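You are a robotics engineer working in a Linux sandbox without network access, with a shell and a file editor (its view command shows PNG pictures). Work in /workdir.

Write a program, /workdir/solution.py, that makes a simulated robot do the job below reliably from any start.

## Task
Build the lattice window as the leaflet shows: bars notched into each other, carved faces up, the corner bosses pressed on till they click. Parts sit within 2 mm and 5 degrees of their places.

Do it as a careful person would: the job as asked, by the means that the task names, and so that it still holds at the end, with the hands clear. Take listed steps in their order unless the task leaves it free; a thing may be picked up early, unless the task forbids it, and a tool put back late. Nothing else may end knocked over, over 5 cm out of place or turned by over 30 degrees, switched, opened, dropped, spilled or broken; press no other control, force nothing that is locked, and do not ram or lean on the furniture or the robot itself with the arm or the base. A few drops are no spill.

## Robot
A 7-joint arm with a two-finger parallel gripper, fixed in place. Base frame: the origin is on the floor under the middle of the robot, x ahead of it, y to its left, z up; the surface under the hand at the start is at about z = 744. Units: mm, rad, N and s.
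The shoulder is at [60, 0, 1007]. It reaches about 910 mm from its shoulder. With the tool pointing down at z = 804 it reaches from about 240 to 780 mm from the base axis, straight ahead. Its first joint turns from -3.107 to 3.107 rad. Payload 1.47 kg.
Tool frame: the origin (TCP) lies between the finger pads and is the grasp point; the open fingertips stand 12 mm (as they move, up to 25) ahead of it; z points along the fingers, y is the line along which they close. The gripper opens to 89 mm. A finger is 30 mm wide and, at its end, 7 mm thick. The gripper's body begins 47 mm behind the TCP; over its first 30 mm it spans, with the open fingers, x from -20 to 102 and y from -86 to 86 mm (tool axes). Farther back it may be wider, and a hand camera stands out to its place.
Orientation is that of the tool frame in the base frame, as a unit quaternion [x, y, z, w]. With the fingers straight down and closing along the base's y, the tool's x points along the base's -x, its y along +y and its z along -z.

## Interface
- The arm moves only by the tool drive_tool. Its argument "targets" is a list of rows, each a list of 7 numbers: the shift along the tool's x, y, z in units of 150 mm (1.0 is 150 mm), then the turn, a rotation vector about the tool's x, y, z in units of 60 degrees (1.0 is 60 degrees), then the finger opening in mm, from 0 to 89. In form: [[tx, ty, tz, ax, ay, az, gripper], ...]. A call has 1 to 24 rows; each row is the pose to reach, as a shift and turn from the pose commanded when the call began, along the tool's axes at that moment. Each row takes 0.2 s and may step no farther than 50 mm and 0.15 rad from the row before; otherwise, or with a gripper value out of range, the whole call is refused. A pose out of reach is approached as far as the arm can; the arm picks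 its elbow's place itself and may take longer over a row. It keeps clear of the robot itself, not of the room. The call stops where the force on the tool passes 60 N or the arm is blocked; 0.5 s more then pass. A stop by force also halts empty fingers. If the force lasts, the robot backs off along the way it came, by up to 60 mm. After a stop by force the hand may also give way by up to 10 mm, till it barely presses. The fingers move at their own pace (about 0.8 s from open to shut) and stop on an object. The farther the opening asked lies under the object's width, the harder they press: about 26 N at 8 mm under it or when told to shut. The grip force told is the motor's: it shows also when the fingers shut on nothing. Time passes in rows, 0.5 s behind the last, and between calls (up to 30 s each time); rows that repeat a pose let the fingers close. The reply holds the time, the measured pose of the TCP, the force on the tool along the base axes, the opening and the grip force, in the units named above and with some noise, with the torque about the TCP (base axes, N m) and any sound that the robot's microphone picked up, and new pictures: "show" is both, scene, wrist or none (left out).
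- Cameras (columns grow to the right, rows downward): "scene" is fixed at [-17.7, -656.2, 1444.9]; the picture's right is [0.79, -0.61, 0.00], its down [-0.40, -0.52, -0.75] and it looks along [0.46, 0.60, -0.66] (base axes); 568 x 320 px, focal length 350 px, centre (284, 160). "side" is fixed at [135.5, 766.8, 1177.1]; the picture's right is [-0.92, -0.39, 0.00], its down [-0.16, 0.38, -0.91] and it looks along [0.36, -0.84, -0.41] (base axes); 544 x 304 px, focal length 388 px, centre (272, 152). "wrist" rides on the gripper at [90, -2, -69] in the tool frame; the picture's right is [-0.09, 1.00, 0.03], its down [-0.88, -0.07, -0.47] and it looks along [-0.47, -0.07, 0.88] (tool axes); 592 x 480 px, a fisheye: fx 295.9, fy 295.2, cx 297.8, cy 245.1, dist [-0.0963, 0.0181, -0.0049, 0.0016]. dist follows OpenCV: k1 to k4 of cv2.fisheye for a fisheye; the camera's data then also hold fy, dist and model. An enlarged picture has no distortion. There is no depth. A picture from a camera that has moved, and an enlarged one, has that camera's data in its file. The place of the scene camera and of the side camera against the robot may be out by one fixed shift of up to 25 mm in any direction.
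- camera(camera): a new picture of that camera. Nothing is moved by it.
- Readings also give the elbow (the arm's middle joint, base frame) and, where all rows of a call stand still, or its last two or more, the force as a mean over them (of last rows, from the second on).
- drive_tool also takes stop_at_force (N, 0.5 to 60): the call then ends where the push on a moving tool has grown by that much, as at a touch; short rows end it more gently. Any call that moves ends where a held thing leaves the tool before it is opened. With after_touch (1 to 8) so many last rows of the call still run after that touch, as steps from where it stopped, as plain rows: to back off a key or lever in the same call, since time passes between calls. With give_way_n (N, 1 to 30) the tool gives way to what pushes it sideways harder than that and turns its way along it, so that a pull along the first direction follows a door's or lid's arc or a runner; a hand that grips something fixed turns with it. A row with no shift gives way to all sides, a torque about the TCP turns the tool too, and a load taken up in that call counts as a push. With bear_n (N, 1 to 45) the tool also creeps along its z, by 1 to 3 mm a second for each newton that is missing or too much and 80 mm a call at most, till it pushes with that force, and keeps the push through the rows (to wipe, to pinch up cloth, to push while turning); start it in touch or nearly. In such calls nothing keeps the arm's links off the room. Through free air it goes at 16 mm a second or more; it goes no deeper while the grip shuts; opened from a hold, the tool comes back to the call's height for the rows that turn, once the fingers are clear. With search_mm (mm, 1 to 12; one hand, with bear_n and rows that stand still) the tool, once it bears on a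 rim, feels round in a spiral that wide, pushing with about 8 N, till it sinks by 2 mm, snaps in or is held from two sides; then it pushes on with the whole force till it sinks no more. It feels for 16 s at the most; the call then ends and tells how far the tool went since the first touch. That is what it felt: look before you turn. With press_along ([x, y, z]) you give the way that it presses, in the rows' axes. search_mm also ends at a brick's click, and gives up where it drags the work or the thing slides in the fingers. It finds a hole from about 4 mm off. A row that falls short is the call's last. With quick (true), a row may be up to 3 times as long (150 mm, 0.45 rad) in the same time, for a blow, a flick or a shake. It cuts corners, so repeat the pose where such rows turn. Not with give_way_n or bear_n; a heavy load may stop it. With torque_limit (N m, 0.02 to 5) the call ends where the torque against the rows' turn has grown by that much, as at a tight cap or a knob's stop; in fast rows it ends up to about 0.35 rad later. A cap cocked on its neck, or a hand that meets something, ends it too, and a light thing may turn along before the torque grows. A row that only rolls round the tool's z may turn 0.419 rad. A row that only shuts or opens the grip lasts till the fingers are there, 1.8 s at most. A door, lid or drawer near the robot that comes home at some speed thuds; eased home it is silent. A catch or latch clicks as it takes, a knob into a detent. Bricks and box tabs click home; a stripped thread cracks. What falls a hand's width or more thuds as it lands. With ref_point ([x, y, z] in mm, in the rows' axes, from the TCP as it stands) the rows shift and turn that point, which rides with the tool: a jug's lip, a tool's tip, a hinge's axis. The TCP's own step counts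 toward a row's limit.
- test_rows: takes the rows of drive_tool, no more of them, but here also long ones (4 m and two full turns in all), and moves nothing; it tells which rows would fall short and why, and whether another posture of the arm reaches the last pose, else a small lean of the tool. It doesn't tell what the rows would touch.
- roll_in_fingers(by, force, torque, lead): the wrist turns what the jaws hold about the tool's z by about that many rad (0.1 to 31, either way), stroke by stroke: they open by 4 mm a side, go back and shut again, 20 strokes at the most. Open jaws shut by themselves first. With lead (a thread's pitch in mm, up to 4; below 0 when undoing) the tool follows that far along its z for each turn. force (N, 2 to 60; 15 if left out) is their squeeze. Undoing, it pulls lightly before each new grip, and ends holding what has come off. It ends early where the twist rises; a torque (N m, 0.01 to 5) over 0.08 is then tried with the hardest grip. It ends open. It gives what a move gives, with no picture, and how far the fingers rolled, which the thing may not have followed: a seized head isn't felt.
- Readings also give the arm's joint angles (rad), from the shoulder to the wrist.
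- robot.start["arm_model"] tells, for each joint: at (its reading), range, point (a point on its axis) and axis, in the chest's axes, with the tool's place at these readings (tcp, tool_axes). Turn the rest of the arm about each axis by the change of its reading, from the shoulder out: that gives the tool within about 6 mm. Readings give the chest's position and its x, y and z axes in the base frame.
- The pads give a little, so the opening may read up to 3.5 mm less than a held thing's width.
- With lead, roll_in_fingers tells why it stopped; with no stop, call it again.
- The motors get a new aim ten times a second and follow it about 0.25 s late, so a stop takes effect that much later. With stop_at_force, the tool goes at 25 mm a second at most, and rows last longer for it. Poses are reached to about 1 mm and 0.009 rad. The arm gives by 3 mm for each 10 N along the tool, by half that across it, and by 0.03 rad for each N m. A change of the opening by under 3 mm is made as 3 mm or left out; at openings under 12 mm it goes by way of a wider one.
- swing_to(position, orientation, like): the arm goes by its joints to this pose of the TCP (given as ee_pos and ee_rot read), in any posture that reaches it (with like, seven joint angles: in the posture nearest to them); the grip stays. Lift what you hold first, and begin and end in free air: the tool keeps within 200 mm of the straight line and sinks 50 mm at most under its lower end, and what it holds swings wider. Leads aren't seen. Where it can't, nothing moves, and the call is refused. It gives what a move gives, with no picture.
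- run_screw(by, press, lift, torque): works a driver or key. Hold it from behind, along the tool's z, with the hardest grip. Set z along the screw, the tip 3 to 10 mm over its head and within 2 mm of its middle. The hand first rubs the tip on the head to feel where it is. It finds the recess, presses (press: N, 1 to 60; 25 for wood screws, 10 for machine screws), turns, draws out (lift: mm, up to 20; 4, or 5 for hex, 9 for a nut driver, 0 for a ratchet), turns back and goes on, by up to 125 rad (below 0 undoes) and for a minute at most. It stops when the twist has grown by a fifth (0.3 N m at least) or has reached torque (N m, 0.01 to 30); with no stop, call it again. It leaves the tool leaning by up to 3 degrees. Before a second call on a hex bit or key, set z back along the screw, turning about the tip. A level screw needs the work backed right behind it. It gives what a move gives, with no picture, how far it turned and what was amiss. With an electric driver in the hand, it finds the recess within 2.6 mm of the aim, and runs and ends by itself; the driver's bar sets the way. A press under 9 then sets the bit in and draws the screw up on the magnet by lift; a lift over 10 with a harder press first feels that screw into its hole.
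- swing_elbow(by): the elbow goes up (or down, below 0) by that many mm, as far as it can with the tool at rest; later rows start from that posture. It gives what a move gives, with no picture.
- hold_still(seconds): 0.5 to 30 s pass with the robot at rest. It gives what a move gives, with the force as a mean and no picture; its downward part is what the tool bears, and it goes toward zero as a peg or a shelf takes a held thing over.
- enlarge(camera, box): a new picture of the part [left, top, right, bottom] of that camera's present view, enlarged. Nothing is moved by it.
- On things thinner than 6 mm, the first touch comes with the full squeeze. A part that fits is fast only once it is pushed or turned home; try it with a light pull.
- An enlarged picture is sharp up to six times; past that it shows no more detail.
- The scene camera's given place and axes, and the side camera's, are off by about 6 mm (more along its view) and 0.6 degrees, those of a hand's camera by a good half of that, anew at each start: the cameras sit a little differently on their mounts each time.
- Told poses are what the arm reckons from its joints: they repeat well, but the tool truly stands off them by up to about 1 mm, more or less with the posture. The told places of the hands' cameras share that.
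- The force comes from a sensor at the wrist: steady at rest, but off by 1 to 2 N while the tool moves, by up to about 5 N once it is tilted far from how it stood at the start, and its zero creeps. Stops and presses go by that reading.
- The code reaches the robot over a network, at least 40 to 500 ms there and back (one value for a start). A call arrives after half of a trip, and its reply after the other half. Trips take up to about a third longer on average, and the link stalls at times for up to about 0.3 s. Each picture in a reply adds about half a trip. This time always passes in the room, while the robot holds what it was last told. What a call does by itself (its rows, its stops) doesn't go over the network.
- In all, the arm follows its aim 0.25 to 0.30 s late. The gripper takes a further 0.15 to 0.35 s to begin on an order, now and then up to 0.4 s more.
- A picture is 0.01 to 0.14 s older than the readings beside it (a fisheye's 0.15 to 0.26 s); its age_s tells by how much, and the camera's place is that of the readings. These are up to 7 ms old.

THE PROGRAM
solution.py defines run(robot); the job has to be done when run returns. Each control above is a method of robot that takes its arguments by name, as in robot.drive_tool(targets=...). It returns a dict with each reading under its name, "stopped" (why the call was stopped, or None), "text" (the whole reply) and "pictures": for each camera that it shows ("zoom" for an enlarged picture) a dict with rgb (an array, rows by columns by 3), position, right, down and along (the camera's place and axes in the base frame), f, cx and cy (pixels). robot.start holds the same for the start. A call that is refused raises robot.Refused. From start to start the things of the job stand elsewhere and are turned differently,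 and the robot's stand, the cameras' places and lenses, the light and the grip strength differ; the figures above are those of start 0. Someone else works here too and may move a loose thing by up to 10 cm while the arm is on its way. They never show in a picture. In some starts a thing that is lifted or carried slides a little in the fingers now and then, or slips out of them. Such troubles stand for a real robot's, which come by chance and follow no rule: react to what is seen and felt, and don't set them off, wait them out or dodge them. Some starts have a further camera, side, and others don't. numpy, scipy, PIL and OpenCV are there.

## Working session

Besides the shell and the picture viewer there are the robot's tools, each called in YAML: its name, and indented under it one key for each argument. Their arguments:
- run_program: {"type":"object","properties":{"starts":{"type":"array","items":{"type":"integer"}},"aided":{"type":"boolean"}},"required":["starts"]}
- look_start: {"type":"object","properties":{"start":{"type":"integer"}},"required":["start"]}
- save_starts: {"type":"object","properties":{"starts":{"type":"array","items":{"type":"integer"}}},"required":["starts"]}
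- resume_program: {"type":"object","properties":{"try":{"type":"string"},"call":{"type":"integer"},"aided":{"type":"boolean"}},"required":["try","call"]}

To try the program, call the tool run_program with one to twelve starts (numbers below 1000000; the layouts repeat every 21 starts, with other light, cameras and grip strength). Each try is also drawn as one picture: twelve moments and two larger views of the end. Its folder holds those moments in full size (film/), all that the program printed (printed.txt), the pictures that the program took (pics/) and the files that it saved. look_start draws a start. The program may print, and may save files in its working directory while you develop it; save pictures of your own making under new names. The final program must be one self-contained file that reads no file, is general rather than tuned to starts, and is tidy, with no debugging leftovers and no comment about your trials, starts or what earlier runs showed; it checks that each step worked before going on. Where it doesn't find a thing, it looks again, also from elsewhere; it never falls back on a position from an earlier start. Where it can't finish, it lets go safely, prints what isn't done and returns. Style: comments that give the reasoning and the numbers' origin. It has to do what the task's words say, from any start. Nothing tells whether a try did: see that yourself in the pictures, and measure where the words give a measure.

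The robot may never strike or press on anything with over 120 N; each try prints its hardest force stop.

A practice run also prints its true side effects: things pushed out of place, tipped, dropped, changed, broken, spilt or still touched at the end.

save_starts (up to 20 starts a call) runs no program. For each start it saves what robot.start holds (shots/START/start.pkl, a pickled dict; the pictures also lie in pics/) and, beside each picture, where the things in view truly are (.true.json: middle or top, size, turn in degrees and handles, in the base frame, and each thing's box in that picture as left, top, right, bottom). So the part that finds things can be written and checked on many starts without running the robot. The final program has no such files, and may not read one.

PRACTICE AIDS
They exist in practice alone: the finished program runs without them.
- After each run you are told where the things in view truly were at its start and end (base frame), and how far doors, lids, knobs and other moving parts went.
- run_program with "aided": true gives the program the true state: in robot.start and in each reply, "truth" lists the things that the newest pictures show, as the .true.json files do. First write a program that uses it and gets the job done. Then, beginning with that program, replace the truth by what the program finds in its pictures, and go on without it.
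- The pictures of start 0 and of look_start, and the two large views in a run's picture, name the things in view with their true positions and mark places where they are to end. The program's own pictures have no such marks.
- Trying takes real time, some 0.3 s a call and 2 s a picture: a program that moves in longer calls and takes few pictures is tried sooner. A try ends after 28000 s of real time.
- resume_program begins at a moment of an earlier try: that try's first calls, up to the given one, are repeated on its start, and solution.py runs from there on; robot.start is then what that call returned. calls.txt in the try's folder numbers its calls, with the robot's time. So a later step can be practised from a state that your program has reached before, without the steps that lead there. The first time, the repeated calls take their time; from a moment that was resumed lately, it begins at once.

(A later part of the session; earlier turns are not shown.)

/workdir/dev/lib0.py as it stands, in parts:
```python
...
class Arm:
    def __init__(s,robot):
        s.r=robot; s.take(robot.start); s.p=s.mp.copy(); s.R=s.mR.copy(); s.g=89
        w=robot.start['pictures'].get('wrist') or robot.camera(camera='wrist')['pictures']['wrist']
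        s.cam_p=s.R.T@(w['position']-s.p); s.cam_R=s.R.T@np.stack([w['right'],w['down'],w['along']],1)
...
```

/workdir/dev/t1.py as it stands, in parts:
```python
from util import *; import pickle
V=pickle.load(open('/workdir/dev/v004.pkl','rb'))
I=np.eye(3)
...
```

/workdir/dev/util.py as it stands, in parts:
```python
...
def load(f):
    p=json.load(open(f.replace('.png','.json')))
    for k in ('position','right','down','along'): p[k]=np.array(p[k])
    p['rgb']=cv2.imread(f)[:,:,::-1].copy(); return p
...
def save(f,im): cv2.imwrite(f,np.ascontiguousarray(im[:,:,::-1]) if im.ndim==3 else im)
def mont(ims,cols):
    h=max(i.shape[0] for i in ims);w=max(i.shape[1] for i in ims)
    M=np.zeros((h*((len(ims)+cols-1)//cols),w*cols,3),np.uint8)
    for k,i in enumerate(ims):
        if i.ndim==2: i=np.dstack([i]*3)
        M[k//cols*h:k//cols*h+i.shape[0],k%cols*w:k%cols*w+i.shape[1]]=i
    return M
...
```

View /workdir/pics/a.png

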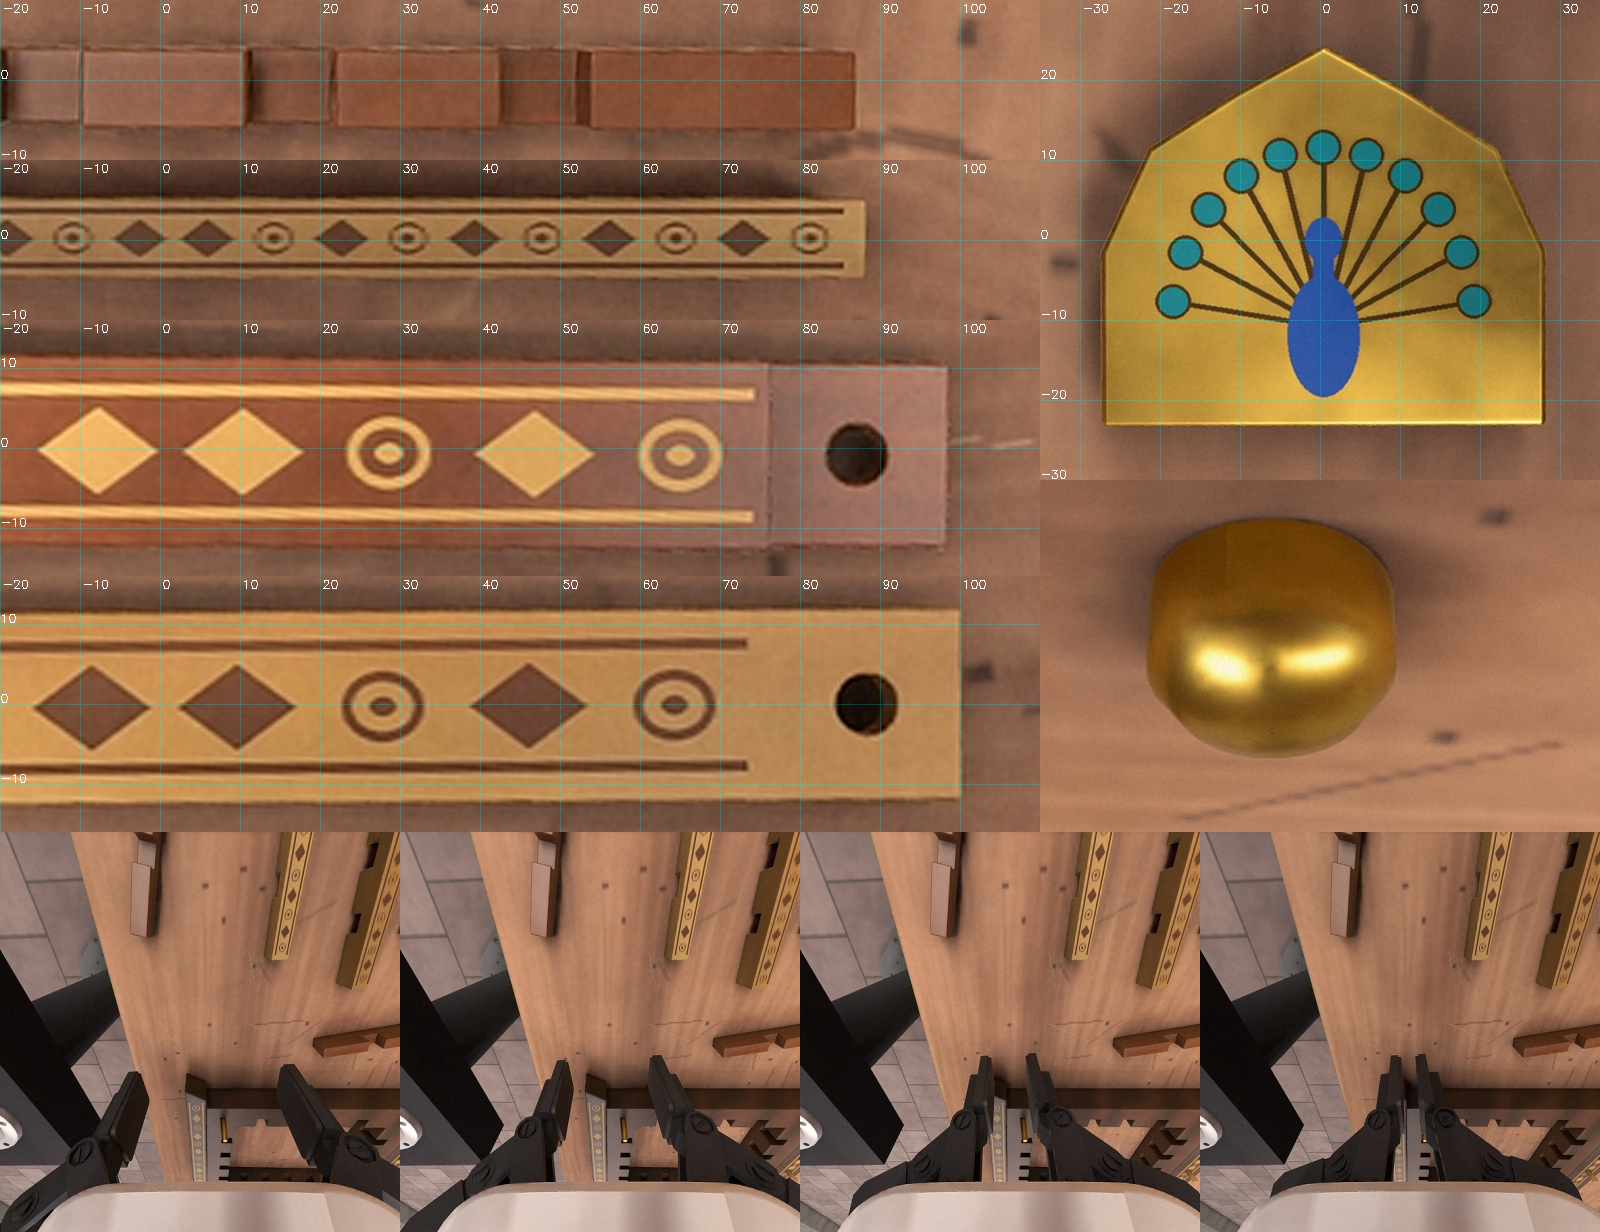

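```bash
cd /workdir; mkdir -p src; cat > src/10_geom.py <<'EOF'
import itertools

import cv2
import numpy as np
from scipy.optimize import least_squares
from scipy.spatial.transform import Rotation


# ----------------------------------------------------------------------------
# Poses (4 x 4 matrices, mm)
# ----------------------------------------------------------------------------

def shift(x=0.0, y=0.0, z=0.0):
    pose = np.eye(4)
    pose[:3, 3] = x, y, z
    return pose


def turn(x=0.0, y=0.0, z=0.0):
    pose = np.eye(4)
    pose[:3, :3] = cv2.Rodrigues(np.array([x, y, z], float))[0]
    return pose


def inverse(pose):
    back = np.eye(4)
    back[:3, :3] = pose[:3, :3].T
    back[:3, 3] = -pose[:3, 3] @ pose[:3, :3]
    return back


def carry(pose, points):
    return np.asarray(points, float) @ pose[:3, :3].T + pose[:3, 3]


def rotvec(pose):
    return Rotation.from_matrix(pose[:3, :3]).as_rotvec()


def yaw_of(pose):
    return np.arctan2(pose[1, 0], pose[0, 0])


def wrap(angle, period=2 * np.pi):
    return (angle + period / 2) % period - period / 2


def unit(vectors):
    return vectors / (np.linalg.norm(vectors, axis=-1, keepdims=True) + 1e-12)


def nudged(pose, step):
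    """The pose shifted and turned by six numbers along its own axes."""
    return pose @ shift(*step[:3]) @ turn(*step[3:6])


def offset(pose, other):
    """The six numbers that nudge the first pose into the other."""
    between = inverse(pose) @ other
    return np.r_[between[:3, 3], rotvec(between)]


# ----------------------------------------------------------------------------
# Shapes: convex solids with their edges, and what is painted on them
# ----------------------------------------------------------------------------

EDGE_STEP = 2.0  # mm between the points at which an edge is looked for


def edge_points(a, b, face, other_face, kind, bright=(0, 0, 0)):
    """Rows of point, direction, both face normals, brighter side, length and kind."""
    length = np.linalg.norm(b - a)
    count = max(1, int(length / EDGE_STEP + 0.37))
    return [np.r_[a + (b - a) * (k + 0.5) / count, (b - a) / length, face, other_face,
                  bright, length / count, kind] for k in range(count)]


CREASE, ROUNDED, PAINT = 0, 1, 2


class Solid:
    """A convex body, given as a stack of (outline, height), outlines anticlockwise."""

    def __init__(self, layers, kind=CREASE):
        self.rings = np.array([[(x, y, z) for x, y in outline] for outline, z in layers], float)
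        self.kind = kind
        along = np.roll(self.rings, -1, 1) - self.rings
        self.sides = unit(np.cross(along[:-1], np.diff(self.rings, axis=0)))
        self.normals = np.vstack([self.sides.reshape(-1, 3), [0, 0, -1], [0, 0, 1]])
        self.corners = self.rings.reshape(-1, 3)
        self.limits = (self.corners @ self.normals.T).max(0)
        self.middle = self.corners.mean(0)
        self.radius = np.linalg.norm(self.corners - self.middle, axis=1).max()

    def edges(self):
        layers, count = self.rings.shape[:2]
        rows = []
        for i, k in itertools.product(range(layers), range(count)):
            below = self.sides[i - 1, k] if i else (0, 0, -1)
            above = self.sides[i, k] if i < layers - 1 else (0, 0, 1)
            here = self.rings[i, k]
            rows += edge_points(here, self.rings[i, (k + 1) % count], below, above, self.kind)
            if i < layers - 1:
                rows += edge_points(here, self.rings[i + 1, k], self.sides[i, k - 1], above,
                                    self.kind)
        return np.array(rows)

    def gap(self, points):
        """About how far each point lies outside (below 0: inside)."""
        return (points @ self.normals.T - self.limits).max(-1)

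    def hides(self, points, rays):
        """Which of the rays, from the points to the eye, pass through the body."""
        hidden = np.zeros(len(points), bool)
        to_middle = self.middle - points
        near = (to_middle ** 2).sum(1) - (to_middle * rays).sum(1) ** 2 < self.radius ** 2
        if near.any():
            rate = rays[near] @ self.normals.T + 1e-9
            meet = (self.limits - 0.02 - points[near] @ self.normals.T) / rate
            enter = np.where(rate < 0, meet, 0).max(1)
            hidden[near] = np.maximum(enter, 0) < np.where(rate > 0, meet, np.inf).min(1)
        return hidden


class Shape:
    """A rigid thing. Its origin is in the middle of its underside, x runs along it."""

    def __init__(self, solids, paint=(), scale=1.0):
        self.solids, self.scale = solids, scale
        rows = list(paint)
        for solid in solids:
            edges = solid.edges()
            for other in solids:  # a seam between two solids is no edge
                if other is not solid:
                    edges = edges[other.gap(edges[:, :3]) > 0.05]
            rows += list(edges)
        self.edges = np.array(rows)

    @property
    def corners(self):
        return np.vstack([solid.corners for solid in self.solids]) * self.scale

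    @property
    def size(self):
        return np.ptp(self.corners, axis=0)

    def gap(self, pose, points):
        local = carry(inverse(pose), points) / self.scale
        return np.min([solid.gap(local) for solid in self.solids], 0) * self.scale

    def hides(self, pose, points, eye):
        local = carry(inverse(pose), points)
        rays = unit(carry(inverse(pose), eye) - local)
        return np.any([solid.hides(local / self.scale, rays) for solid in self.solids], 0)


def rectangle(x0, x1, y0, y1):
    (x0, x1), (y0, y1) = sorted((x0, x1)), sorted((y0, y1))
    return [(x0, y0), (x1, y0), (x1, y1), (x0, y1)]


def oval(x, y, a, b, count=12):
    """A polygon whose sides touch the ellipse at their middles."""
    angles = (np.arange(count) + 0.5) * 2 * np.pi / count
    grow = 1 / np.cos(np.pi / count)
    return list(zip(x + a * grow * np.cos(angles), y + b * grow * np.sin(angles)))


def prism(outline, z0, z1):
    return Solid([(outline, z0), (outline, z1)])


def block(x0, x1, y0, y1, z0, z1):
    return prism(rectangle(x0, x1, y0, y1), z0, z1)


def turned(x, y, profile, count):
    return Solid([(oval(x, y, r, r, count), z) for r, z in profile], ROUNDED)


def patch(outline, z, tone):
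    """A painted patch on an upper face; tone 1 is lighter than the face, -1 darker, 0 either."""
    ring = np.array([(x, y, z) for x, y in outline], float)
    rows, up = [], (0, 0, 1)
    for a, b in zip(ring, np.roll(ring, -1, 0)):
        rows += edge_points(a, b, up, up, PAINT, tone * unit(np.cross(up, b - a)))
    return rows
EOF
cat > src/30_vision.py <<'EOF'


# ----------------------------------------------------------------------------
# Pictures, and fitting a shape to the edges in them
# ----------------------------------------------------------------------------

def sample(image, pixels):
    pixels = np.asarray(pixels, np.float32)
    return cv2.remap(image, pixels[..., 0], pixels[..., 1], cv2.INTER_LINEAR)


def told_pose(picture):
    pose = shift(*picture["position"])
    axes = np.column_stack([picture["right"], picture["down"], picture["along"]])
    pose[:3, :3] = Rotation.from_matrix(axes).as_matrix()
    return pose


class View:
    """An enlarged (so undistorted) picture of the wrist camera."""

    def __init__(self, picture, tool, mount, opening):
        self.rgb = np.asarray(picture["rgb"], np.uint8)
        self.f = picture["f"]
        self.centre = np.array([picture["cx"], picture["cy"]]) - 0.5  # to pixel indices
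        self.tool, self.mount = tool, mount
        self.hand = hand_shape(round(opening))
        smooth = cv2.GaussianBlur(self.rgb.astype(np.float32), (0, 0), 0.8)
        self.light = cv2.blur(smooth.mean(2), (9, 9))
        self.slope_u = cv2.Scharr(smooth, -1, 1, 0, scale=1 / 32)
        self.slope_v = cv2.Scharr(smooth, -1, 0, 1, scale=1 / 32)
        self.grain = float(np.median(np.linalg.norm(self.slope_u[::3, ::3], axis=2)
                                     + np.linalg.norm(self.slope_v[::3, ::3], axis=2))) / 2

    @property
    def camera(self):
        return self.tool @ self.mount

    @property
    def eye(self):
        return self.camera[:3, 3]

    def project(self, points):
        local = carry(inverse(self.camera), points)
        return self.centre + self.f * local[..., :2] / np.maximum(local[..., 2:], 1e-3)

    def rays(self, pixels):
        flat = (np.asarray(pixels, float) - self.centre) / self.f
        return np.concatenate([flat, np.ones_like(flat[..., :1])], -1) @ self.camera[:3, :3].T

    def holds(self, pixels, margin=3):
        last = np.array(self.rgb.shape[1::-1]) - 1
        return ((pixels > margin) & (pixels < last - margin)).all(-1)

    def free(self):
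        """A mask of the pixels that the hand doesn't cover."""
        mask = np.ones(self.rgb.shape[:2], np.float32)
        for solid in self.hand.solids:
            outline = np.clip(self.project(carry(self.tool, solid.corners)), -2e4, 2e4)
            cv2.fillConvexPoly(mask, cv2.convexHull(outline.astype(np.int32)), 0)
        return mask


def visible_edges(shape, pose, view, others=()):
    """The rows of the shape's edges that the view shows, with the others in the way."""
    edges = shape.edges
    sight = carry(inverse(pose), view.eye) - edges[:, :3] * shape.scale
    facing = np.column_stack([(unit(sight) * edges[:, k:k + 3]).sum(1) for k in (6, 9)])
    keep = (facing.max(1) > 0) & ((edges[:, 16] != ROUNDED) | (facing.min(1) <= 0))
    keep &= (edges[:, 16] != PAINT) | (facing[:, 0] > 0.3)
    keep &= np.abs((unit(sight) * edges[:, 3:6]).sum(1)) < 0.9  # not seen end on
    # A wall of some 10 mm that shows as under 2 px merges its two edges: use the nearer one.
    sliver = facing.max(1) * 10 * view.f < 2 * np.linalg.norm(sight, axis=1)
    keep &= ~(sliver & (edges[:, 16] == CREASE))
    points = carry(pose, edges[:, :3] * shape.scale)
    keep &= view.holds(view.project(points))
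    for other, place in [(shape, pose), (view.hand, view.tool), *others]:
        keep[keep] = ~other.hides(place, points[keep], view.eye)
    return edges[keep]


def drawn(edges, scale, pose, view):
    """The edges' points, pixels, directions in the picture and signs of their slopes."""
    points = carry(pose, edges[:, :3] * scale)
    pixels = view.project(points)
    along = unit(view.project(points + edges[:, 3:6] @ pose[:3, :3].T) - pixels)
    across = along[:, ::-1] * (1, -1)
    brighter = view.project(points + edges[:, 12:15] @ pose[:3, :3].T) - pixels
    return points, pixels, along, across, np.sign((brighter * across).sum(1).round(6))


def match_edges(edges, scale, pose, view, reach):
    """Looks up to `reach` px across each edge point for the picture's edge.

    Returns the points, the normals of the planes through the eye and the found
    edges (in px per mm), the misses in px and how clear each edge is (0 to 1).
    """
    points, pixels, along, across, sign = drawn(edges, scale, pose, view)
    steps = np.arange(-np.ceil(reach) - 1, np.ceil(reach) + 2)
    line = pixels[:, None] + steps[:, None] * across[:, None]
    slope_u, slope_v = (sum(sample(slope, line + k * along[:, None]) for k in (-1.5, 0, 1.5)) / 3
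                        for slope in (view.slope_u, view.slope_v))
    crossing = slope_u * across[:, :1, None] + slope_v * across[:, 1:, None]
    lengthwise = slope_u * along[:, :1, None] + slope_v * along[:, 1:, None]
    strength = np.linalg.norm(crossing, axis=2)
    fits = strength > 2 * np.linalg.norm(lengthwise, axis=2)
    fits &= crossing.sum(2) * sign[:, None] >= 0
    left, middle, right = strength[:, :-2], strength[:, 1:-1], strength[:, 2:]
    # The wood's figure and the camera's grain make slopes of about this size.
    floor = 1.5 * view.grain + 0.02 * sample(view.light, pixels[:, None])
    clear = middle ** 2 / (middle ** 2 + floor ** 2)
    clear *= fits[:, 1:-1] & (middle >= left) & (middle > right) & (clear > 0.3)
    best = np.argmax(clear * middle ** 0.25 * np.exp(-(steps[1:-1] / reach) ** 2), axis=1)
    left, middle, right, clear = (values[np.arange(len(best)), best]
                                  for values in (left, middle, right, clear))
    peak = np.clip((right - left) / np.maximum(4 * middle - 2 * left - 2 * right, 1e-6), -1, 1)
    found = pixels + (steps[best + 1] + peak)[:, None] * across
    planes = unit(np.cross(view.rays(found), view.rays(found + along)))
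    planes *= np.abs(((view.project(points + planes) - pixels) * across).sum(1))[:, None]
    return points, planes, ((points - view.eye) * planes).sum(1), clear


def edge_equations(edges, scale, pose, view, reach):
    """Weighted linear equations in the pose (6), the scale (1) and the camera's mount (6)."""
    points, planes, miss, clear = match_edges(edges, scale, pose, view, reach)
    own, seen = planes @ pose[:3, :3], planes @ view.camera[:3, :3]
    rates = np.column_stack([own, np.cross(edges[:, :3] * scale, own), (own * edges[:, :3]).sum(1),
                             seen, np.cross(carry(inverse(view.camera), points), seen)])
    return rates, miss, clear * edges[:, 15] / EDGE_STEP


def robust_step(rates, miss, weight, spread, prior, drift):
    """The least-squares step with outliers weighted down, drawn toward a prior."""
    step = np.zeros(rates.shape[1])
    for width in (2 * spread, spread, spread, spread):
        trust = weight / (1 + ((miss + rates @ step) / width) ** 2) ** 2 / spread ** 2
        normal = rates.T @ (rates * trust[:, None]) + np.diag(prior ** -2.0)
        step = -np.linalg.solve(normal, rates.T @ (trust * miss) + drift / prior ** 2)
    return step


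def agreement(shape, pose, views, others=()):
    """The share of the shape's visible edges that the views bear out (0 to 1)."""
    found, shown = 0.0, 0.0
    for view in views:
        edges = visible_edges(shape, pose, view, others)
        if len(edges):
            _, planes, miss, clear = match_edges(edges, shape.scale, pose, view, 2.5)
            close = np.abs(miss) < 0.6 + 0.12 * np.linalg.norm(planes, axis=1)
            found += (edges[:, 15] * close * np.minimum(clear / 0.6, 1)).sum()
            shown += edges[:, 15].sum()
    return found / max(shown, 20.0)


def fit(shape, pose, views, freedom, reach=3.0, others=()):
    """Moves the pose until the shape's edges lie on those in the views.

    `freedom` is how far the pose is expected to be off, along and about its
    own axes; `reach` how far (mm) edges are first looked for.
    """
    first, freedom = pose, np.asarray(freedom, float)
    distance = np.mean([np.linalg.norm(pose[:3, 3] - view.eye) for view in views])
    widest = max(reach * views[0].f / distance, 3.0)
    for index, pixels in enumerate([widest, *np.geomspace(widest, 2.5, 6), 2.5]):
        if index % 3 == 0:
            shown = [(visible_edges(shape, pose, view, others), view) for view in views]
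        parts = [edge_equations(edges, shape.scale, pose, view, pixels)
                 for edges, view in shown if len(edges)]
        if not parts:
            return first, 0.0
        rates, miss, weight = (np.concatenate(values) for values in zip(*parts))
        pose = nudged(pose, robust_step(rates[:, :6], miss, weight, pixels / 3, freedom,
                                        offset(first, pose)))
    return pose, agreement(shape, pose, views, others)
EOF
cat > dev/dims.py <<'EOF'
import sys,pickle,functools; sys.path.insert(0,'/workdir/dev')
from util import save,mont
exec(open('/workdir/src/10_geom.py').read()); exec(open('/workdir/src/30_vision.py').read())
np.set_printoptions(precision=2,suppress=True,linewidth=200)
def tip(g): return np.sqrt(53**2-((g-19)/2)**2)-27.9
@functools.cache
def hand_shape(g):
    t=tip(g);h=g/2
    return Shape([b for s in(-1,1) for b in (block(-16,16,s*h,s*(h+8),t-15,t+.5),block(-17,17,s*h,s*(h+15),t-45,t-15),block(-20,20,s*h,s*(h+35),-47,t-45))])
def band(d,p,n,y,z,tone):
    L,w,t=d[p+'L'],d[p+'w'],d[p+'t']; pitch=2*L/n; r=[]
    for s in(-1,1):
        r+=patch(rectangle(-L,L,y+d[p+'ly']+s*w-t/2,y+d[p+'ly']+s*w+t/2),z,tone)
        for k in range(n//2):
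            x=s*(L-(k+.5)*pitch)+d[p+'x']
            a,b=d[p+'da'],d[p+'db']
            r+=patch([(x+a,y),(x,y+b),(x-a,y),(x,y-b)] if k%2 else oval(x,y,d[p+'ra'],d[p+'rb']),z,tone)
    return r
def B(p,L,n,w,t): 
    q=2*L/n; return {p+'L':L,p+'w':w,p+'t':t,p+'da':.4*q,p+'db':.7*w,p+'ra':.29*q,p+'rb':.59*w,p+'x':0,p+'ly':0}
def teeth(e,h): 
    c=[-e]+[s+k*h for s in(-48,-16,16,48) for k in(-1,1)]+[e]; return list(zip(c[::2],c[1::2]))
def frame(d):
    I,O,E,H=d['I'],d['O'],d['E'],d['H']; S=[]
    for s in(-1,1):
        S+=[block(s*E,s*O,-E,E,0,H),block(-O,O,s*E,s*O,0,H),block(s*I,s*E,-I,I,0,d['F']),block(-E,E,s*I,s*E,0,d['F'])]
        S+=[block(s*I,s*E,a,b,d['F'],H) for a,b in teeth(I,d['sw'])]+[block(a,b,s*I,s*E,d['F'],H) for a,b in teeth(E,d['sw'])]
        S+=[turned(s*d['P'],k*d['P'],[(d['pr'],H),(d['pr'],d['ph']-d['pc']),(d['pt'],d['ph'])],16) for k in(-1,1)]
        S+=[turned(s*d['gx'],d['gy'],[(d['gr'],H),(d['gr'],d['gh']-1),(d['gr']-1,d['gh'])],16)]
    S+=[prism([(-d['l0'],O),(d['l0'],O),(d['l1'],d['ly']),(-d['l1'],d['ly'])],0,H),prism([(d['s0'],-O),(-d['s0'],-O),(-d['s1'],-d['sy']),(d['s1'],-d['sy'])],0,H)]
    return Shape(S,band(d,'a',16,d['ay'],H+d['pz'],1)+band(d,'b',14,d['by'],H+d['pz'],1))
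def dark(d): return Shape([block(-d['L'],d['L'],-d['W'],d['W'],0,d['M'])]+[block(a,b,-d['W'],d['W'],d['M'],d['H']) for a,b in teeth(d['L'],d['sw'])])
def pale(d): return Shape([block(-d['L'],d['L'],-d['W'],d['W'],d['M'],d['H'])]+[block(a,b,-d['W'],d['W'],0,d['M']) for a,b in teeth(d['L'],d['sw'])],band(d,'a',20,d['ay'],d['H']+d['pz'],-1))
def side(d): return Shape([block(-d['L'],d['L'],-d['W'],d['W'],0,d['M']),block(-d['K'],d['K'],-d['W'],d['W'],d['M'],d['H'])],band(d,'a',8,d['ay'],d['H']+d['pz'],1)+sum([patch(oval(s*d['P'],0,d['r'],d['r']),d['M'],-1) for s in(-1,1)],[]))
def cross(d): return Shape([block(-d['L'],d['L'],-d['W'],d['W'],d['M'],d['H']),block(-d['K'],d['K'],-d['W'],d['W'],0,d['M'])],band(d,'a',8,d['ay'],d['H']+d['pz'],-1)+sum([patch(oval(s*d['P'],0,d['r'],d['r']),d['H'],-1) for s in(-1,1)],[]))
def crest(d):
    h=[(d['W'],-d['Y']),(d['W'],d['y1']),(d['x2'],d['y2'])]; z=d['H']+d['pz']
    r=patch(oval(0,d['by'],d['ba'],d['bb']),z,0)
    for a in np.linspace(-d['A'],d['A'],11)/20: r+=patch(oval(d['Rx']*np.sin(a),d['cy']+d['Ry']*np.cos(a),d['r'],d['r'],8),z,0)
    return Shape([prism(h+[(0,d['Y'])]+[(-x,y) for x,y in h[::-1]],0,d['H'])],r)
def boss(d): return Shape([turned(0,0,[(d['R'],0),(d['R'],d['h1']),(d['r2'],d['h2']),(d['r3'],d['H'])],32)])
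def views(V): return [View(dict(v,cx=v['cx']+.5,cy=v['cy']+.5),told_pose(v)@inverse(MOUNT),MOUNT,89) for v in V]
st=pickle.load(open('/workdir/shots/0/start.pkl','rb')); T=shift(*st['ee_pos']); T[:3,:3]=Rotation.from_quat(st['ee_rot']).as_matrix()
MOUNT=inverse(T)@told_pose(st['pictures']['wrist'])@shift(3.41,-1.48,-.75)@turn(-.0015,-.0021,-.0013)
V4=pickle.load(open('/workdir/dev/v004.pkl','rb'));V5=pickle.load(open('/workdir/dev/v005.pkl','rb'))
Z=744.15; P=lambda x,y,a: shift(x,y,Z)@turn(z=np.radians(a))
J=[(frame,dict(I=75,O=104,E=87.7,H=24,F=8,sw=5.5,P=88,pr=3,ph=44,pc=1,pt=2,gx=16,gy=120.5,gr=3,gh=34,l0=127,l1=139,ly=137,s0=115,s1=127,sy=123,ay=120.9,by=-113.8,pz=0,**B('a',125,16,6.4,1.3),**B('b',113,14,6.4,1.3)),V4,P(470.06,-65.7,-3.5)),
(dark,dict(L=87,W=5,M=8,H=16,sw=5.5),V5[0:4],P(556,107.3,7.7)),
(pale,dict(L=87,W=5,M=8,H=16,sw=5.5,ay=0,pz=0,**B('a',84,20,3.45,.7)),V5[4:9],P(661.5,227,-73)),
(side,dict(L=100,W=12,M=6,H=12,K=75.5,P=88,r=3.8,ay=0,pz=0,**B('a',73,8,7.7,1.3)),V5[9:14],P(463.5,-333.5,-101.4)),
(cross,dict(L=100,W=12,M=6,H=12,K=75.5,P=88,r=3.8,ay=0,pz=0,**B('a',73,8,7.7,1.3)),V5[14:18],P(388,-378,-103)),
(crest,dict(W=28,Y=24,y1=-2,x2=22,y2=11,H=14,pz=0,by=-12.5,ba=4.5,bb=7.5,A=28,Rx=19,Ry=22.5,cy=-11.5,r=2.2),V5[18:22],P(565.7,-452.4,-179)),
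(boss,dict(R=11,h1=10,r2=8,h2=13.5,r3=4,H=15),V5[22:26],P(612,-311,0))]
scale=.984; ims=[]
for mk,d,V,pose in J:
    V=views(V); keys=list(d); d0=dict(d)
    for it,px in enumerate([10,8,6,4,3,2.5,2.5]):
        S=mk(d); S.scale=scale; S.edges=np.c_[S.edges,np.arange(len(S.edges))]
        D=np.stack([(mk({**d,k:d[k]+1e-5}).edges[:,:3]-S.edges[:,:3])/1e-5 for k in keys],-1)*scale
        A=[];M=[];W=[]
        for i,v in enumerate(V):
            e=visible_edges(S,pose,v); r,m,w=edge_equations(e,scale,pose,v,px)
            c=np.zeros((len(e),6*len(V))); c[:,6*i:6*i+6]=r[:,7:]
            A.append(np.c_[r[:,:7],np.einsum('ni,nik->nk',r[:,:3],D[e[:,17].astype(int)]),c]);M.append(m);W.append(w)
        A,M,W=map(np.concatenate,(A,M,W))
        pr=np.r_[5,5,1,.003,.003,.05,.02 if mk is frame else 1e-7,[1]*len(keys),[.1,.1,.1,3e-4,3e-4,3e-4]*len(V)]
        dr=np.zeros(len(pr)); dr[7+len(keys):]=np.concatenate([offset(MOUNT,v.mount) for v in V])
        s=robust_step(A,M,W,px/3,pr,dr); pose=nudged(pose,s); scale+=s[6]
        for k,x in zip(keys,s[7:]): d[k]+=x
        for v,x in zip(V,s[7+len(keys):].reshape(-1,6)): v.mount=nudged(v.mount,x)
    print(mk.__name__,pose[:3,3],np.degrees(rotvec(pose)),'scale %.4f'%scale,'med px %.2f'%np.median(abs(M[W>0])),np.array([agreement(S,pose,[v]) for v in V])); print('  ',' '.join('%s=%.2f'%kv for kv in d.items()))
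EOF
time python3 dev/dims.py
```

```text
frame [469.69 -65.75 743.99] [ 0.01 -0.04 -3.5 ] scale 0.9816 med px 1.07 [0.07 0.26 0.11 0.1  0.26 0.1  0.28 0.31 0.23 0.05 0.22 0.22 0.36 0.25 0.11 0.14 0.08 0.2  0.23]
   I=75.20 O=103.54 E=87.85 H=23.94 F=7.68 sw=5.59 P=88.01 pr=2.92 ph=43.69 pc=2.28 pt=2.02 gx=17.63 gy=122.50 gr=2.47 gh=34.64 l0=125.78 l1=138.41 ly=137.45 s0=118.25 s1=128.54 sy=122.44 ay=121.01 by=-112.27 pz=-0.55 aL=126.10 aw=7.03 at=0.81 ada=7.08 adb=5.09 ara=3.64 arb=4.28 ax=-0.93 aly=0.42 bL=114.84 bw=6.70 bt=-1.17 bda=6.21 bdb=4.03 bra=4.00 brb=3.94 bx=0.08 bly=1.27
dark [556.59 105.96 744.69] [-0.38 -0.01  7.79] scale 0.9816 med px 0.68 [0.24 0.83 0.31 0.66]
   L=86.98 W=4.95 M=7.28 H=15.40 sw=5.73
pale [661.82 226.15 742.12] [ -0.66   0.49 -73.04] scale 0.9816 med px 1.08 [0.12 0.3  0.13 0.27 0.91]
   L=86.78 W=3.89 M=8.05 H=17.28 sw=4.85 ay=-0.80 pz=0.66 aL=83.94 aw=3.39 at=0.98 ada=3.66 adb=2.26 ara=2.61 arb=2.02 ax=-0.09 aly=0.03
side [ 465.23 -334.64  743.22] [  -0.12    0.42 -101.46] scale 0.9816 med px 1.68 [0.16 0.08 0.06 0.18 0.09]
   L=100.24 W=11.48 M=5.63 H=12.95 K=75.47 P=89.07 r=3.95 ay=-0.04 pz=2.51 aL=72.03 aw=7.59 at=1.46 ada=7.46 adb=5.43 ara=5.20 arb=4.37 ax=-0.74 aly=0.05
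cross [ 387.19 -378.47  743.98] [  -0.24    0.25 -102.7 ] scale 0.9816 med px 1.46 [0.04 0.19 0.63 0.13]
   L=99.95 W=11.82 M=6.19 H=11.83 K=75.55 P=88.11 r=3.76 ay=0.04 pz=0.46 aL=73.00 aw=7.65 at=1.44 ada=7.46 adb=5.35 ara=5.03 arb=4.39 ax=0.01 aly=0.02
crest [ 565.6  -452.48  742.56] [  -0.24    0.28 -178.87] scale 0.9816 med px 1.01 [0.46 0.49 0.84 0.15]
   W=27.58 Y=23.73 y1=-2.41 x2=21.41 y2=10.98 H=14.81 pz=0.59 by=-12.48 ba=4.49 bb=7.68 A=28.63 Rx=19.01 Ry=22.42 cy=-11.50 r=1.95
boss [ 611.31 -312.05  744.12] [-0.04 -0.09  1.83] scale 0.9816 med px 1.55 [0.5  0.48 0.25 0.61]
   R=10.95 h1=9.25 r2=8.62 h2=12.46 r3=4.00 H=15.00
real	0m58.738s
user	1m2.988s
sys	0m0.467s
```

```bash
cd /workdir; sed '/^scale=.984/,$d' dev/dims.py > dev/dims0.py; cat > dev/t3.py <<'EOF'
exec(open('/workdir/dev/dims0.py').read())
ims=[]
for mk,d,V,pose in (J[0],J[3]):
    S=mk(d); S.scale=.984
    for i,v in enumerate(views(V)):
        p,a=fit(S,pose,[v],[5,5,5,.003,.003,.02],4)
        print(mk.__name__,i,offset(pose,p)*[1,1,1,1e3,1e3,1e3],round(a,2),v.f,v.centre,round(v.grain,2))
        if (mk is frame and i in(0,)) or (mk is side and i==1):
            im=cv2.resize(v.rgb,None,fx=1.25,fy=1.25); e=visible_edges(S,p,v); u=(v.project(carry(p,e[:,:3]*S.scale))+.5)*1.25
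            im[u[:,1].astype(int),u[:,0].astype(int)]=(0,255,0); ims.append(im)
save('/workdir/pics/a.png',mont(ims,2))
EOF
python3 dev/t3.py
```

```text
frame 0 [-0.23 -0.   -1.39  5.96 -0.97 -0.24] 0.31 472.5977280642829 [301.4 301. ] 1.69
frame 1 [-0.39 -0.1  -0.85  0.23 -1.94  0.97] 0.31 473.69772277623946 [297.4 295.5] 1.61
frame 2 [-0.32 -0.4  -1.26 -3.83 -3.95  1.17] 0.32 475.99771171942155 [298.7 297. ] 1.79
frame 3 [ 0.24 -0.53 -1.29 -4.29 -1.07  0.03] 0.32 475.59771364234643 [297.4 297. ] 1.7
frame 4 [-0.3  -0.66 -1.1  -4.58 -1.36  1.35] 0.36 473.69772277623946 [297.4 295.5] 1.74
frame 5 [-0.21  0.17 -1.72  7.44 -1.54 -1.01] 0.3 475.797712680884 [298.8 294.2] 1.69
frame 6 [ 0.28  0.02 -1.23  4.41  0.85  0.54] 0.33 475.59771364234643 [297.4 297. ] 1.84
frame 7 [ 0.06  0.32 -1.03  2.31 -0.45  0.74] 0.32 476.89770739284063 [296.2 294.2] 1.72
frame 8 [-0.54  0.7  -1.86  4.91  4.49 -2.11] 0.34 687.1966964150977 [297.7 295.6] 1.21
frame 9 [-0.54  1.96 -2.51  7.33 -0.89 -0.24] 0.4 686.0967017031411 [299.3 295.6] 1.07
frame 10 [ 0.36  0.11 -0.74  2.56 -0.95 -1.19] 0.3 687.1966964150977 [297.7 295.6] 1.12
frame 11 [ 0.29  0.24 -1.53  7.17 -2.57 -0.32] 0.37 687.8966930499791 [296.3 295.6] 1.18
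frame 12 [ 0.47 -0.15  0.48 -0.99  3.9   3.33] 0.35 687.1966964150977 [297.9 298.8] 1.12
frame 13 [-0.35 -0.09 -1.31  2.11  1.29 -1.8 ] 0.36 687.8966930499791 [294.7 295.6] 1.1
frame 14 [ 0.12 -0.64 -1.17 -1.44 -0.9  -0.44] 0.31 687.1966964150977 [297.7 295.6] 1.17
frame 15 [ 0.29 -0.54 -0.68 -3.1  -1.29  0.  ] 0.33 683.4967142021526 [297.9 297.2] 1.12
frame 16 [-0.7  -2.32 -2.54 -8.   -0.84  1.27] 0.35 687.1966964150977 [297.9 298.8] 1.14
frame 17 [-0.92 -1.28 -2.53 -1.95  0.6   3.73] 0.31 683.8967122792277 [296.3 300.2] 1.13
frame 18 [-0.18 -0.68 -1.65 -1.59  0.05 -0.86] 0.61 684.8967074719155 [296.3 298.8] 1.16
side 0 [ 1.39  0.26 -1.07 -0.48 -0.29 -1.53] 0.97 451.0 [297.4 294.3] 1.56
side 1 [ 1.31 -0.14 -1.34 -0.26 -0.85 -1.02] 0.88 453.8 [294.8 295.6] 1.47
side 2 [ 0.54 -0.04 -1.51  0.09  0.15 -0.75] 0.84 452.1 [300.1 298.1] 1.58
side 3 [ 0.86 -0.86 -1.03  0.21 -0.92 -0.44] 0.97 452.1 [300.1 295.6] 1.52
side 4 [ 0.46  0.   -0.94 -1.08  1.34 -0.23] 0.86 453.1 [297.4 295.6] 1.54
```

View /workdir/pics/a.png

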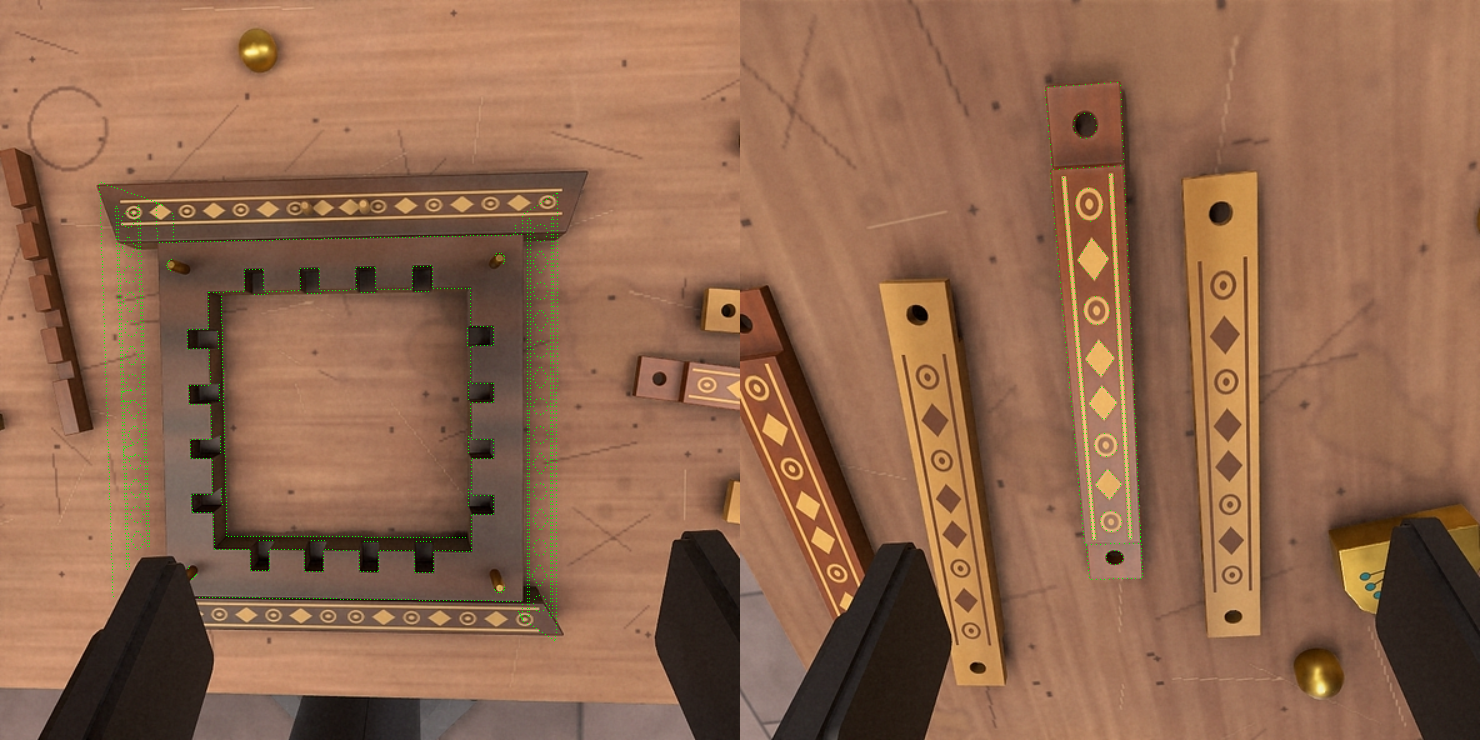

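```bash
cd /workdir; sed -i 's/ seen, np.cross(carry(inverse(view.camera), points), seen)\])/ -seen, np.cross(seen, carry(inverse(view.camera), points))])/' src/30_vision.py; sed -i 's/P(470.06,-65.7,-3.5)/P(470.06,-65.7,-93.5)/; s/P(463.5,-333.5,-101.4)/P(463.3,-334.3,-101.4)/' dev/dims.py; export OMP_NUM_THREADS=1 OPENBLAS_NUM_THREADS=1; time python3 dev/dims.py
```

```text
frame [470.02 -65.92 744.06] [  0.02   0.03 -93.5 ] scale 0.9823 med px 0.17 [0.87 0.76 0.86 0.91 0.92 0.9  0.91 0.88 0.96 0.91 0.96 0.95 0.92 0.83 0.98 0.92 0.87 0.85 0.98]
   I=75.18 O=103.94 E=87.82 H=23.71 F=7.62 sw=5.58 P=88.03 pr=2.96 ph=43.90 pc=2.46 pt=1.75 gx=15.98 gy=120.06 gr=2.93 gh=34.12 l0=127.56 l1=139.48 ly=137.65 s0=115.93 s1=127.28 sy=123.67 ay=121.03 by=-114.01 pz=0.55 aL=125.03 aw=6.37 at=1.52 ada=6.65 adb=4.44 ara=4.63 arb=3.67 ax=0.02 aly=0.04 bL=113.04 bw=6.39 bt=1.59 bda=6.84 bdb=4.52 bra=4.75 brb=3.85 bx=0.02 bly=0.01
dark [556.37 106.76 744.18] [-0.38 -0.07  7.83] scale 0.9823 med px 0.23 [0.68 0.85 0.67 0.84]
   L=86.92 W=4.78 M=7.41 H=15.59 sw=5.76
pale [661.92 226.35 742.64] [ -0.2    0.21 -73.03] scale 0.9823 med px 0.09 [0.96 0.99 0.82 0.96 0.86]
   L=87.06 W=4.37 M=8.24 H=15.39 sw=5.61 ay=-0.45 pz=1.70 aL=84.07 aw=3.40 at=0.98 ada=3.61 adb=2.31 ara=2.66 arb=2.12 ax=-0.17 aly=0.02
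side [ 463.25 -334.29  743.79] [   0.05   -0.01 -101.46] scale 0.9823 med px 0.08 [0.98 0.97 0.96 0.97 0.95]
   L=99.72 W=11.72 M=5.88 H=11.83 K=75.17 P=88.07 r=3.88 ay=0.00 pz=0.43 aL=72.98 aw=7.66 at=1.50 ada=7.59 adb=5.45 ara=5.22 arb=4.48 ax=-0.03 aly=0.00
cross [ 387.25 -378.49  744.03] [  -0.14    0.18 -102.72] scale 0.9823 med px 0.06 [1.   1.   0.99 1.  ]
   L=99.87 W=11.84 M=6.19 H=11.77 K=75.46 P=88.04 r=3.79 ay=0.03 pz=0.43 aL=72.96 aw=7.65 at=1.45 ada=7.46 adb=5.36 ara=5.15 arb=4.45 ax=-0.00 aly=0.00
crest [ 565.62 -452.57  743.95] [  -0.06   -0.23 -178.87] scale 0.9823 med px 0.36 [0.9  0.93 0.83 0.5 ]
   W=27.48 Y=23.90 y1=-2.55 x2=22.09 y2=10.87 H=13.50 pz=0.65 by=-12.59 ba=4.50 bb=7.67 A=28.56 Rx=19.05 Ry=22.50 cy=-11.47 r=2.22
boss [ 611.3  -312.15  744.25] [ 0.03 -0.05 -4.67] scale 0.9823 med px 0.82 [0.58 0.68 0.33 0.84]
   R=10.91 h1=9.03 r2=8.45 h2=12.41 r3=4.00 H=15.00
real	0m58.478s
user	0m57.771s
sys	0m0.600s
```

```bash
cd /workdir; python3 - <<'EOF'
s=open('src/10_geom.py').read()
s=s.replace("""            rows += list(edges)
""","""            if solid.kind == CREASE:
                edges[:, :3] -= BEVEL * (edges[:, 6:9] + edges[:, 9:12])
            rows += list(edges)
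""").replace("""EDGE_STEP = 2.0  # mm between the points at which an edge is looked for
""","""EDGE_STEP = 2.0  # mm between the points at which an edge is looked for
BEVEL = 0.15  # corners are eased, so they show this far (mm) inside the sharp outline
""")
open('src/10_geom.py','w').write(s)
s=open('dev/dims.py').read()
s=s.replace("P(661.5,227,-73)","P(661.9,226.5,-73.03)").replace("scale=.984; ims","scale=.9825; ims").replace("in J:\n","in [J[1],J[2],J[5],J[6]]:\n").replace("pz=0","pz=.3").replace("Z=744.15","Z=744.0")
s=s.replace("V=views(V); keys","V=views(V)\n    for v in V:\n        S=mk(d); S.scale=scale; p,a=max((fit(S,nudged(pose,[0,y,0,0,0,0]),[v],[2,2,.05,.001,.001,.005],1.5) for y in (-1,-.5,0,.5,1)),key=lambda t:t[1]); print('    ',offset(pose,p)[:3],round(a,2)); v.tool=pose@inverse(p)@v.tool\n    keys").replace("[10,8,6,4,3,2.5,2.5]","[4,3,3,2.5,2.5]").replace("[.1,.1,.1,3e-4","[.3,.3,.1,3e-4")
open('dev/dims.py','w').write(s)
EOF
export OMP_NUM_THREADS=1 OPENBLAS_NUM_THREADS=1; time python3 dev/dims.py
```

```text
     [ 0. -1.  0.] 0.0
     [ 0. -1.  0.] 0.0
     [ 0. -1.  0.] 0.0
     [ 0. -1.  0.] 0.0Traceback (most recent call last):
  File "/workdir/dev/dims.py", line 65, in <module>
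    e=visible_edges(S,pose,v); r,m,w=edge_equations(e,scale,pose,v,px)
                                     ~~~~~~~~~~~~~~^^^^^^^^^^^^^^^^^^^
  File "<string>", line 125, in edge_equations
  File "<string>", line 101, in match_edges
  File "<string>", line 101, in <genexpr>
  File "<string>", line 101, in <genexpr>
  File "<string>", line 9, in sample
cv2.error: OpenCV(4.12.0) /io/opencv/modules/imgproc/src/imgwarp.cpp:1703: error: (-215:Assertion failed) !_map1.empty() in function 'remap'


real	0m0.746s
user	0m0.483s
sys	0m0.182s
```

```bash
cd /workdir; python3 - <<'EOF'
s=open('src/10_geom.py').read()
s=s.replace("""            if solid.kind == CREASE:
                edges[:, :3] -= BEVEL * (edges[:, 6:9] + edges[:, 9:12])
""","")
open('src/10_geom.py','w').write(s)
s=open('src/30_vision.py').read()
s=s.replace("""    return edges[keep]
""","""    edges = edges[keep]
    edges[:, :3] -= BEVEL * (edges[:, 6:9] + edges[:, 9:12]) * (edges[:, 16:17] == CREASE)
    return edges
""")
open('src/30_vision.py','w').write(s)
EOF
export OMP_NUM_THREADS=1 OPENBLAS_NUM_THREADS=1; time python3 dev/dims.py
```

```text
     [ 0.3  -0.08  0.01] 0.71
     [ 0.3  -0.73 -0.01] 0.86
     [ 0.33 -0.42  0.01] 0.64
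     [ 0.18 -0.61  0.01] 0.83
dark [556.01 107.18 743.98] [-0.3  -0.05  7.71] scale 0.9825 med px 0.17 [0.69 0.86 0.65 0.83]
   L=87.08 W=4.99 M=7.67 H=15.86 sw=5.64
     [ 0.23 -0.52 -0.03] 0.98
     [-0.09 -0.15 -0.02] 0.99
     [ 0.02 -0.16 -0.04] 0.83
     [-0.31 -0.35 -0.04] 0.95
     [-0.24 -0.85 -0.06] 0.83
pale [662.07 226.4  743.99] [  0.31  -0.2  -73.03] scale 0.9825 med px 0.08 [0.98 1.   0.83 0.96 0.92]
   L=86.75 W=4.96 M=8.16 H=15.78 sw=5.45 ay=-0.01 pz=0.49 aL=83.80 aw=3.38 at=0.98 ada=3.60 adb=2.30 ara=2.65 arb=2.12 ax=-0.04 aly=0.02
     [-0.17 -0.21 -0.01] 0.81
     [ 0.06  0.29 -0.03] 0.8
     [0.05 0.39 0.02] 0.73
     [ 0.03 -0.01 -0.02] 0.64
crest [ 565.55 -452.61  744.21] [  -0.14   -0.14 -179.04] scale 0.9825 med px 0.41 [0.85 0.94 0.87 0.77]
   W=28.01 Y=24.04 y1=-2.13 x2=22.15 y2=10.84 H=13.69 pz=0.51 by=-12.60 ba=4.49 bb=7.65 A=28.39 Rx=19.03 Ry=22.67 cy=-11.46 r=1.97
     [-0.62 -1.47 -0.01] 0.53
     [-0.75 -0.81 -0.  ] 0.65
     [-0.5  -1.73 -0.  ] 0.68
     [-0.73 -0.79 -0.  ] 0.57
boss [ 611.95 -311.04  744.17] [0.2  0.06 5.67] scale 0.9825 med px 0.43 [0.59 0.67 1.   0.72]
   R=10.93 h1=8.94 r2=7.79 h2=13.23 r3=4.00 H=15.00
real	0m5.549s
user	0m5.241s
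sys	0m0.208s
```

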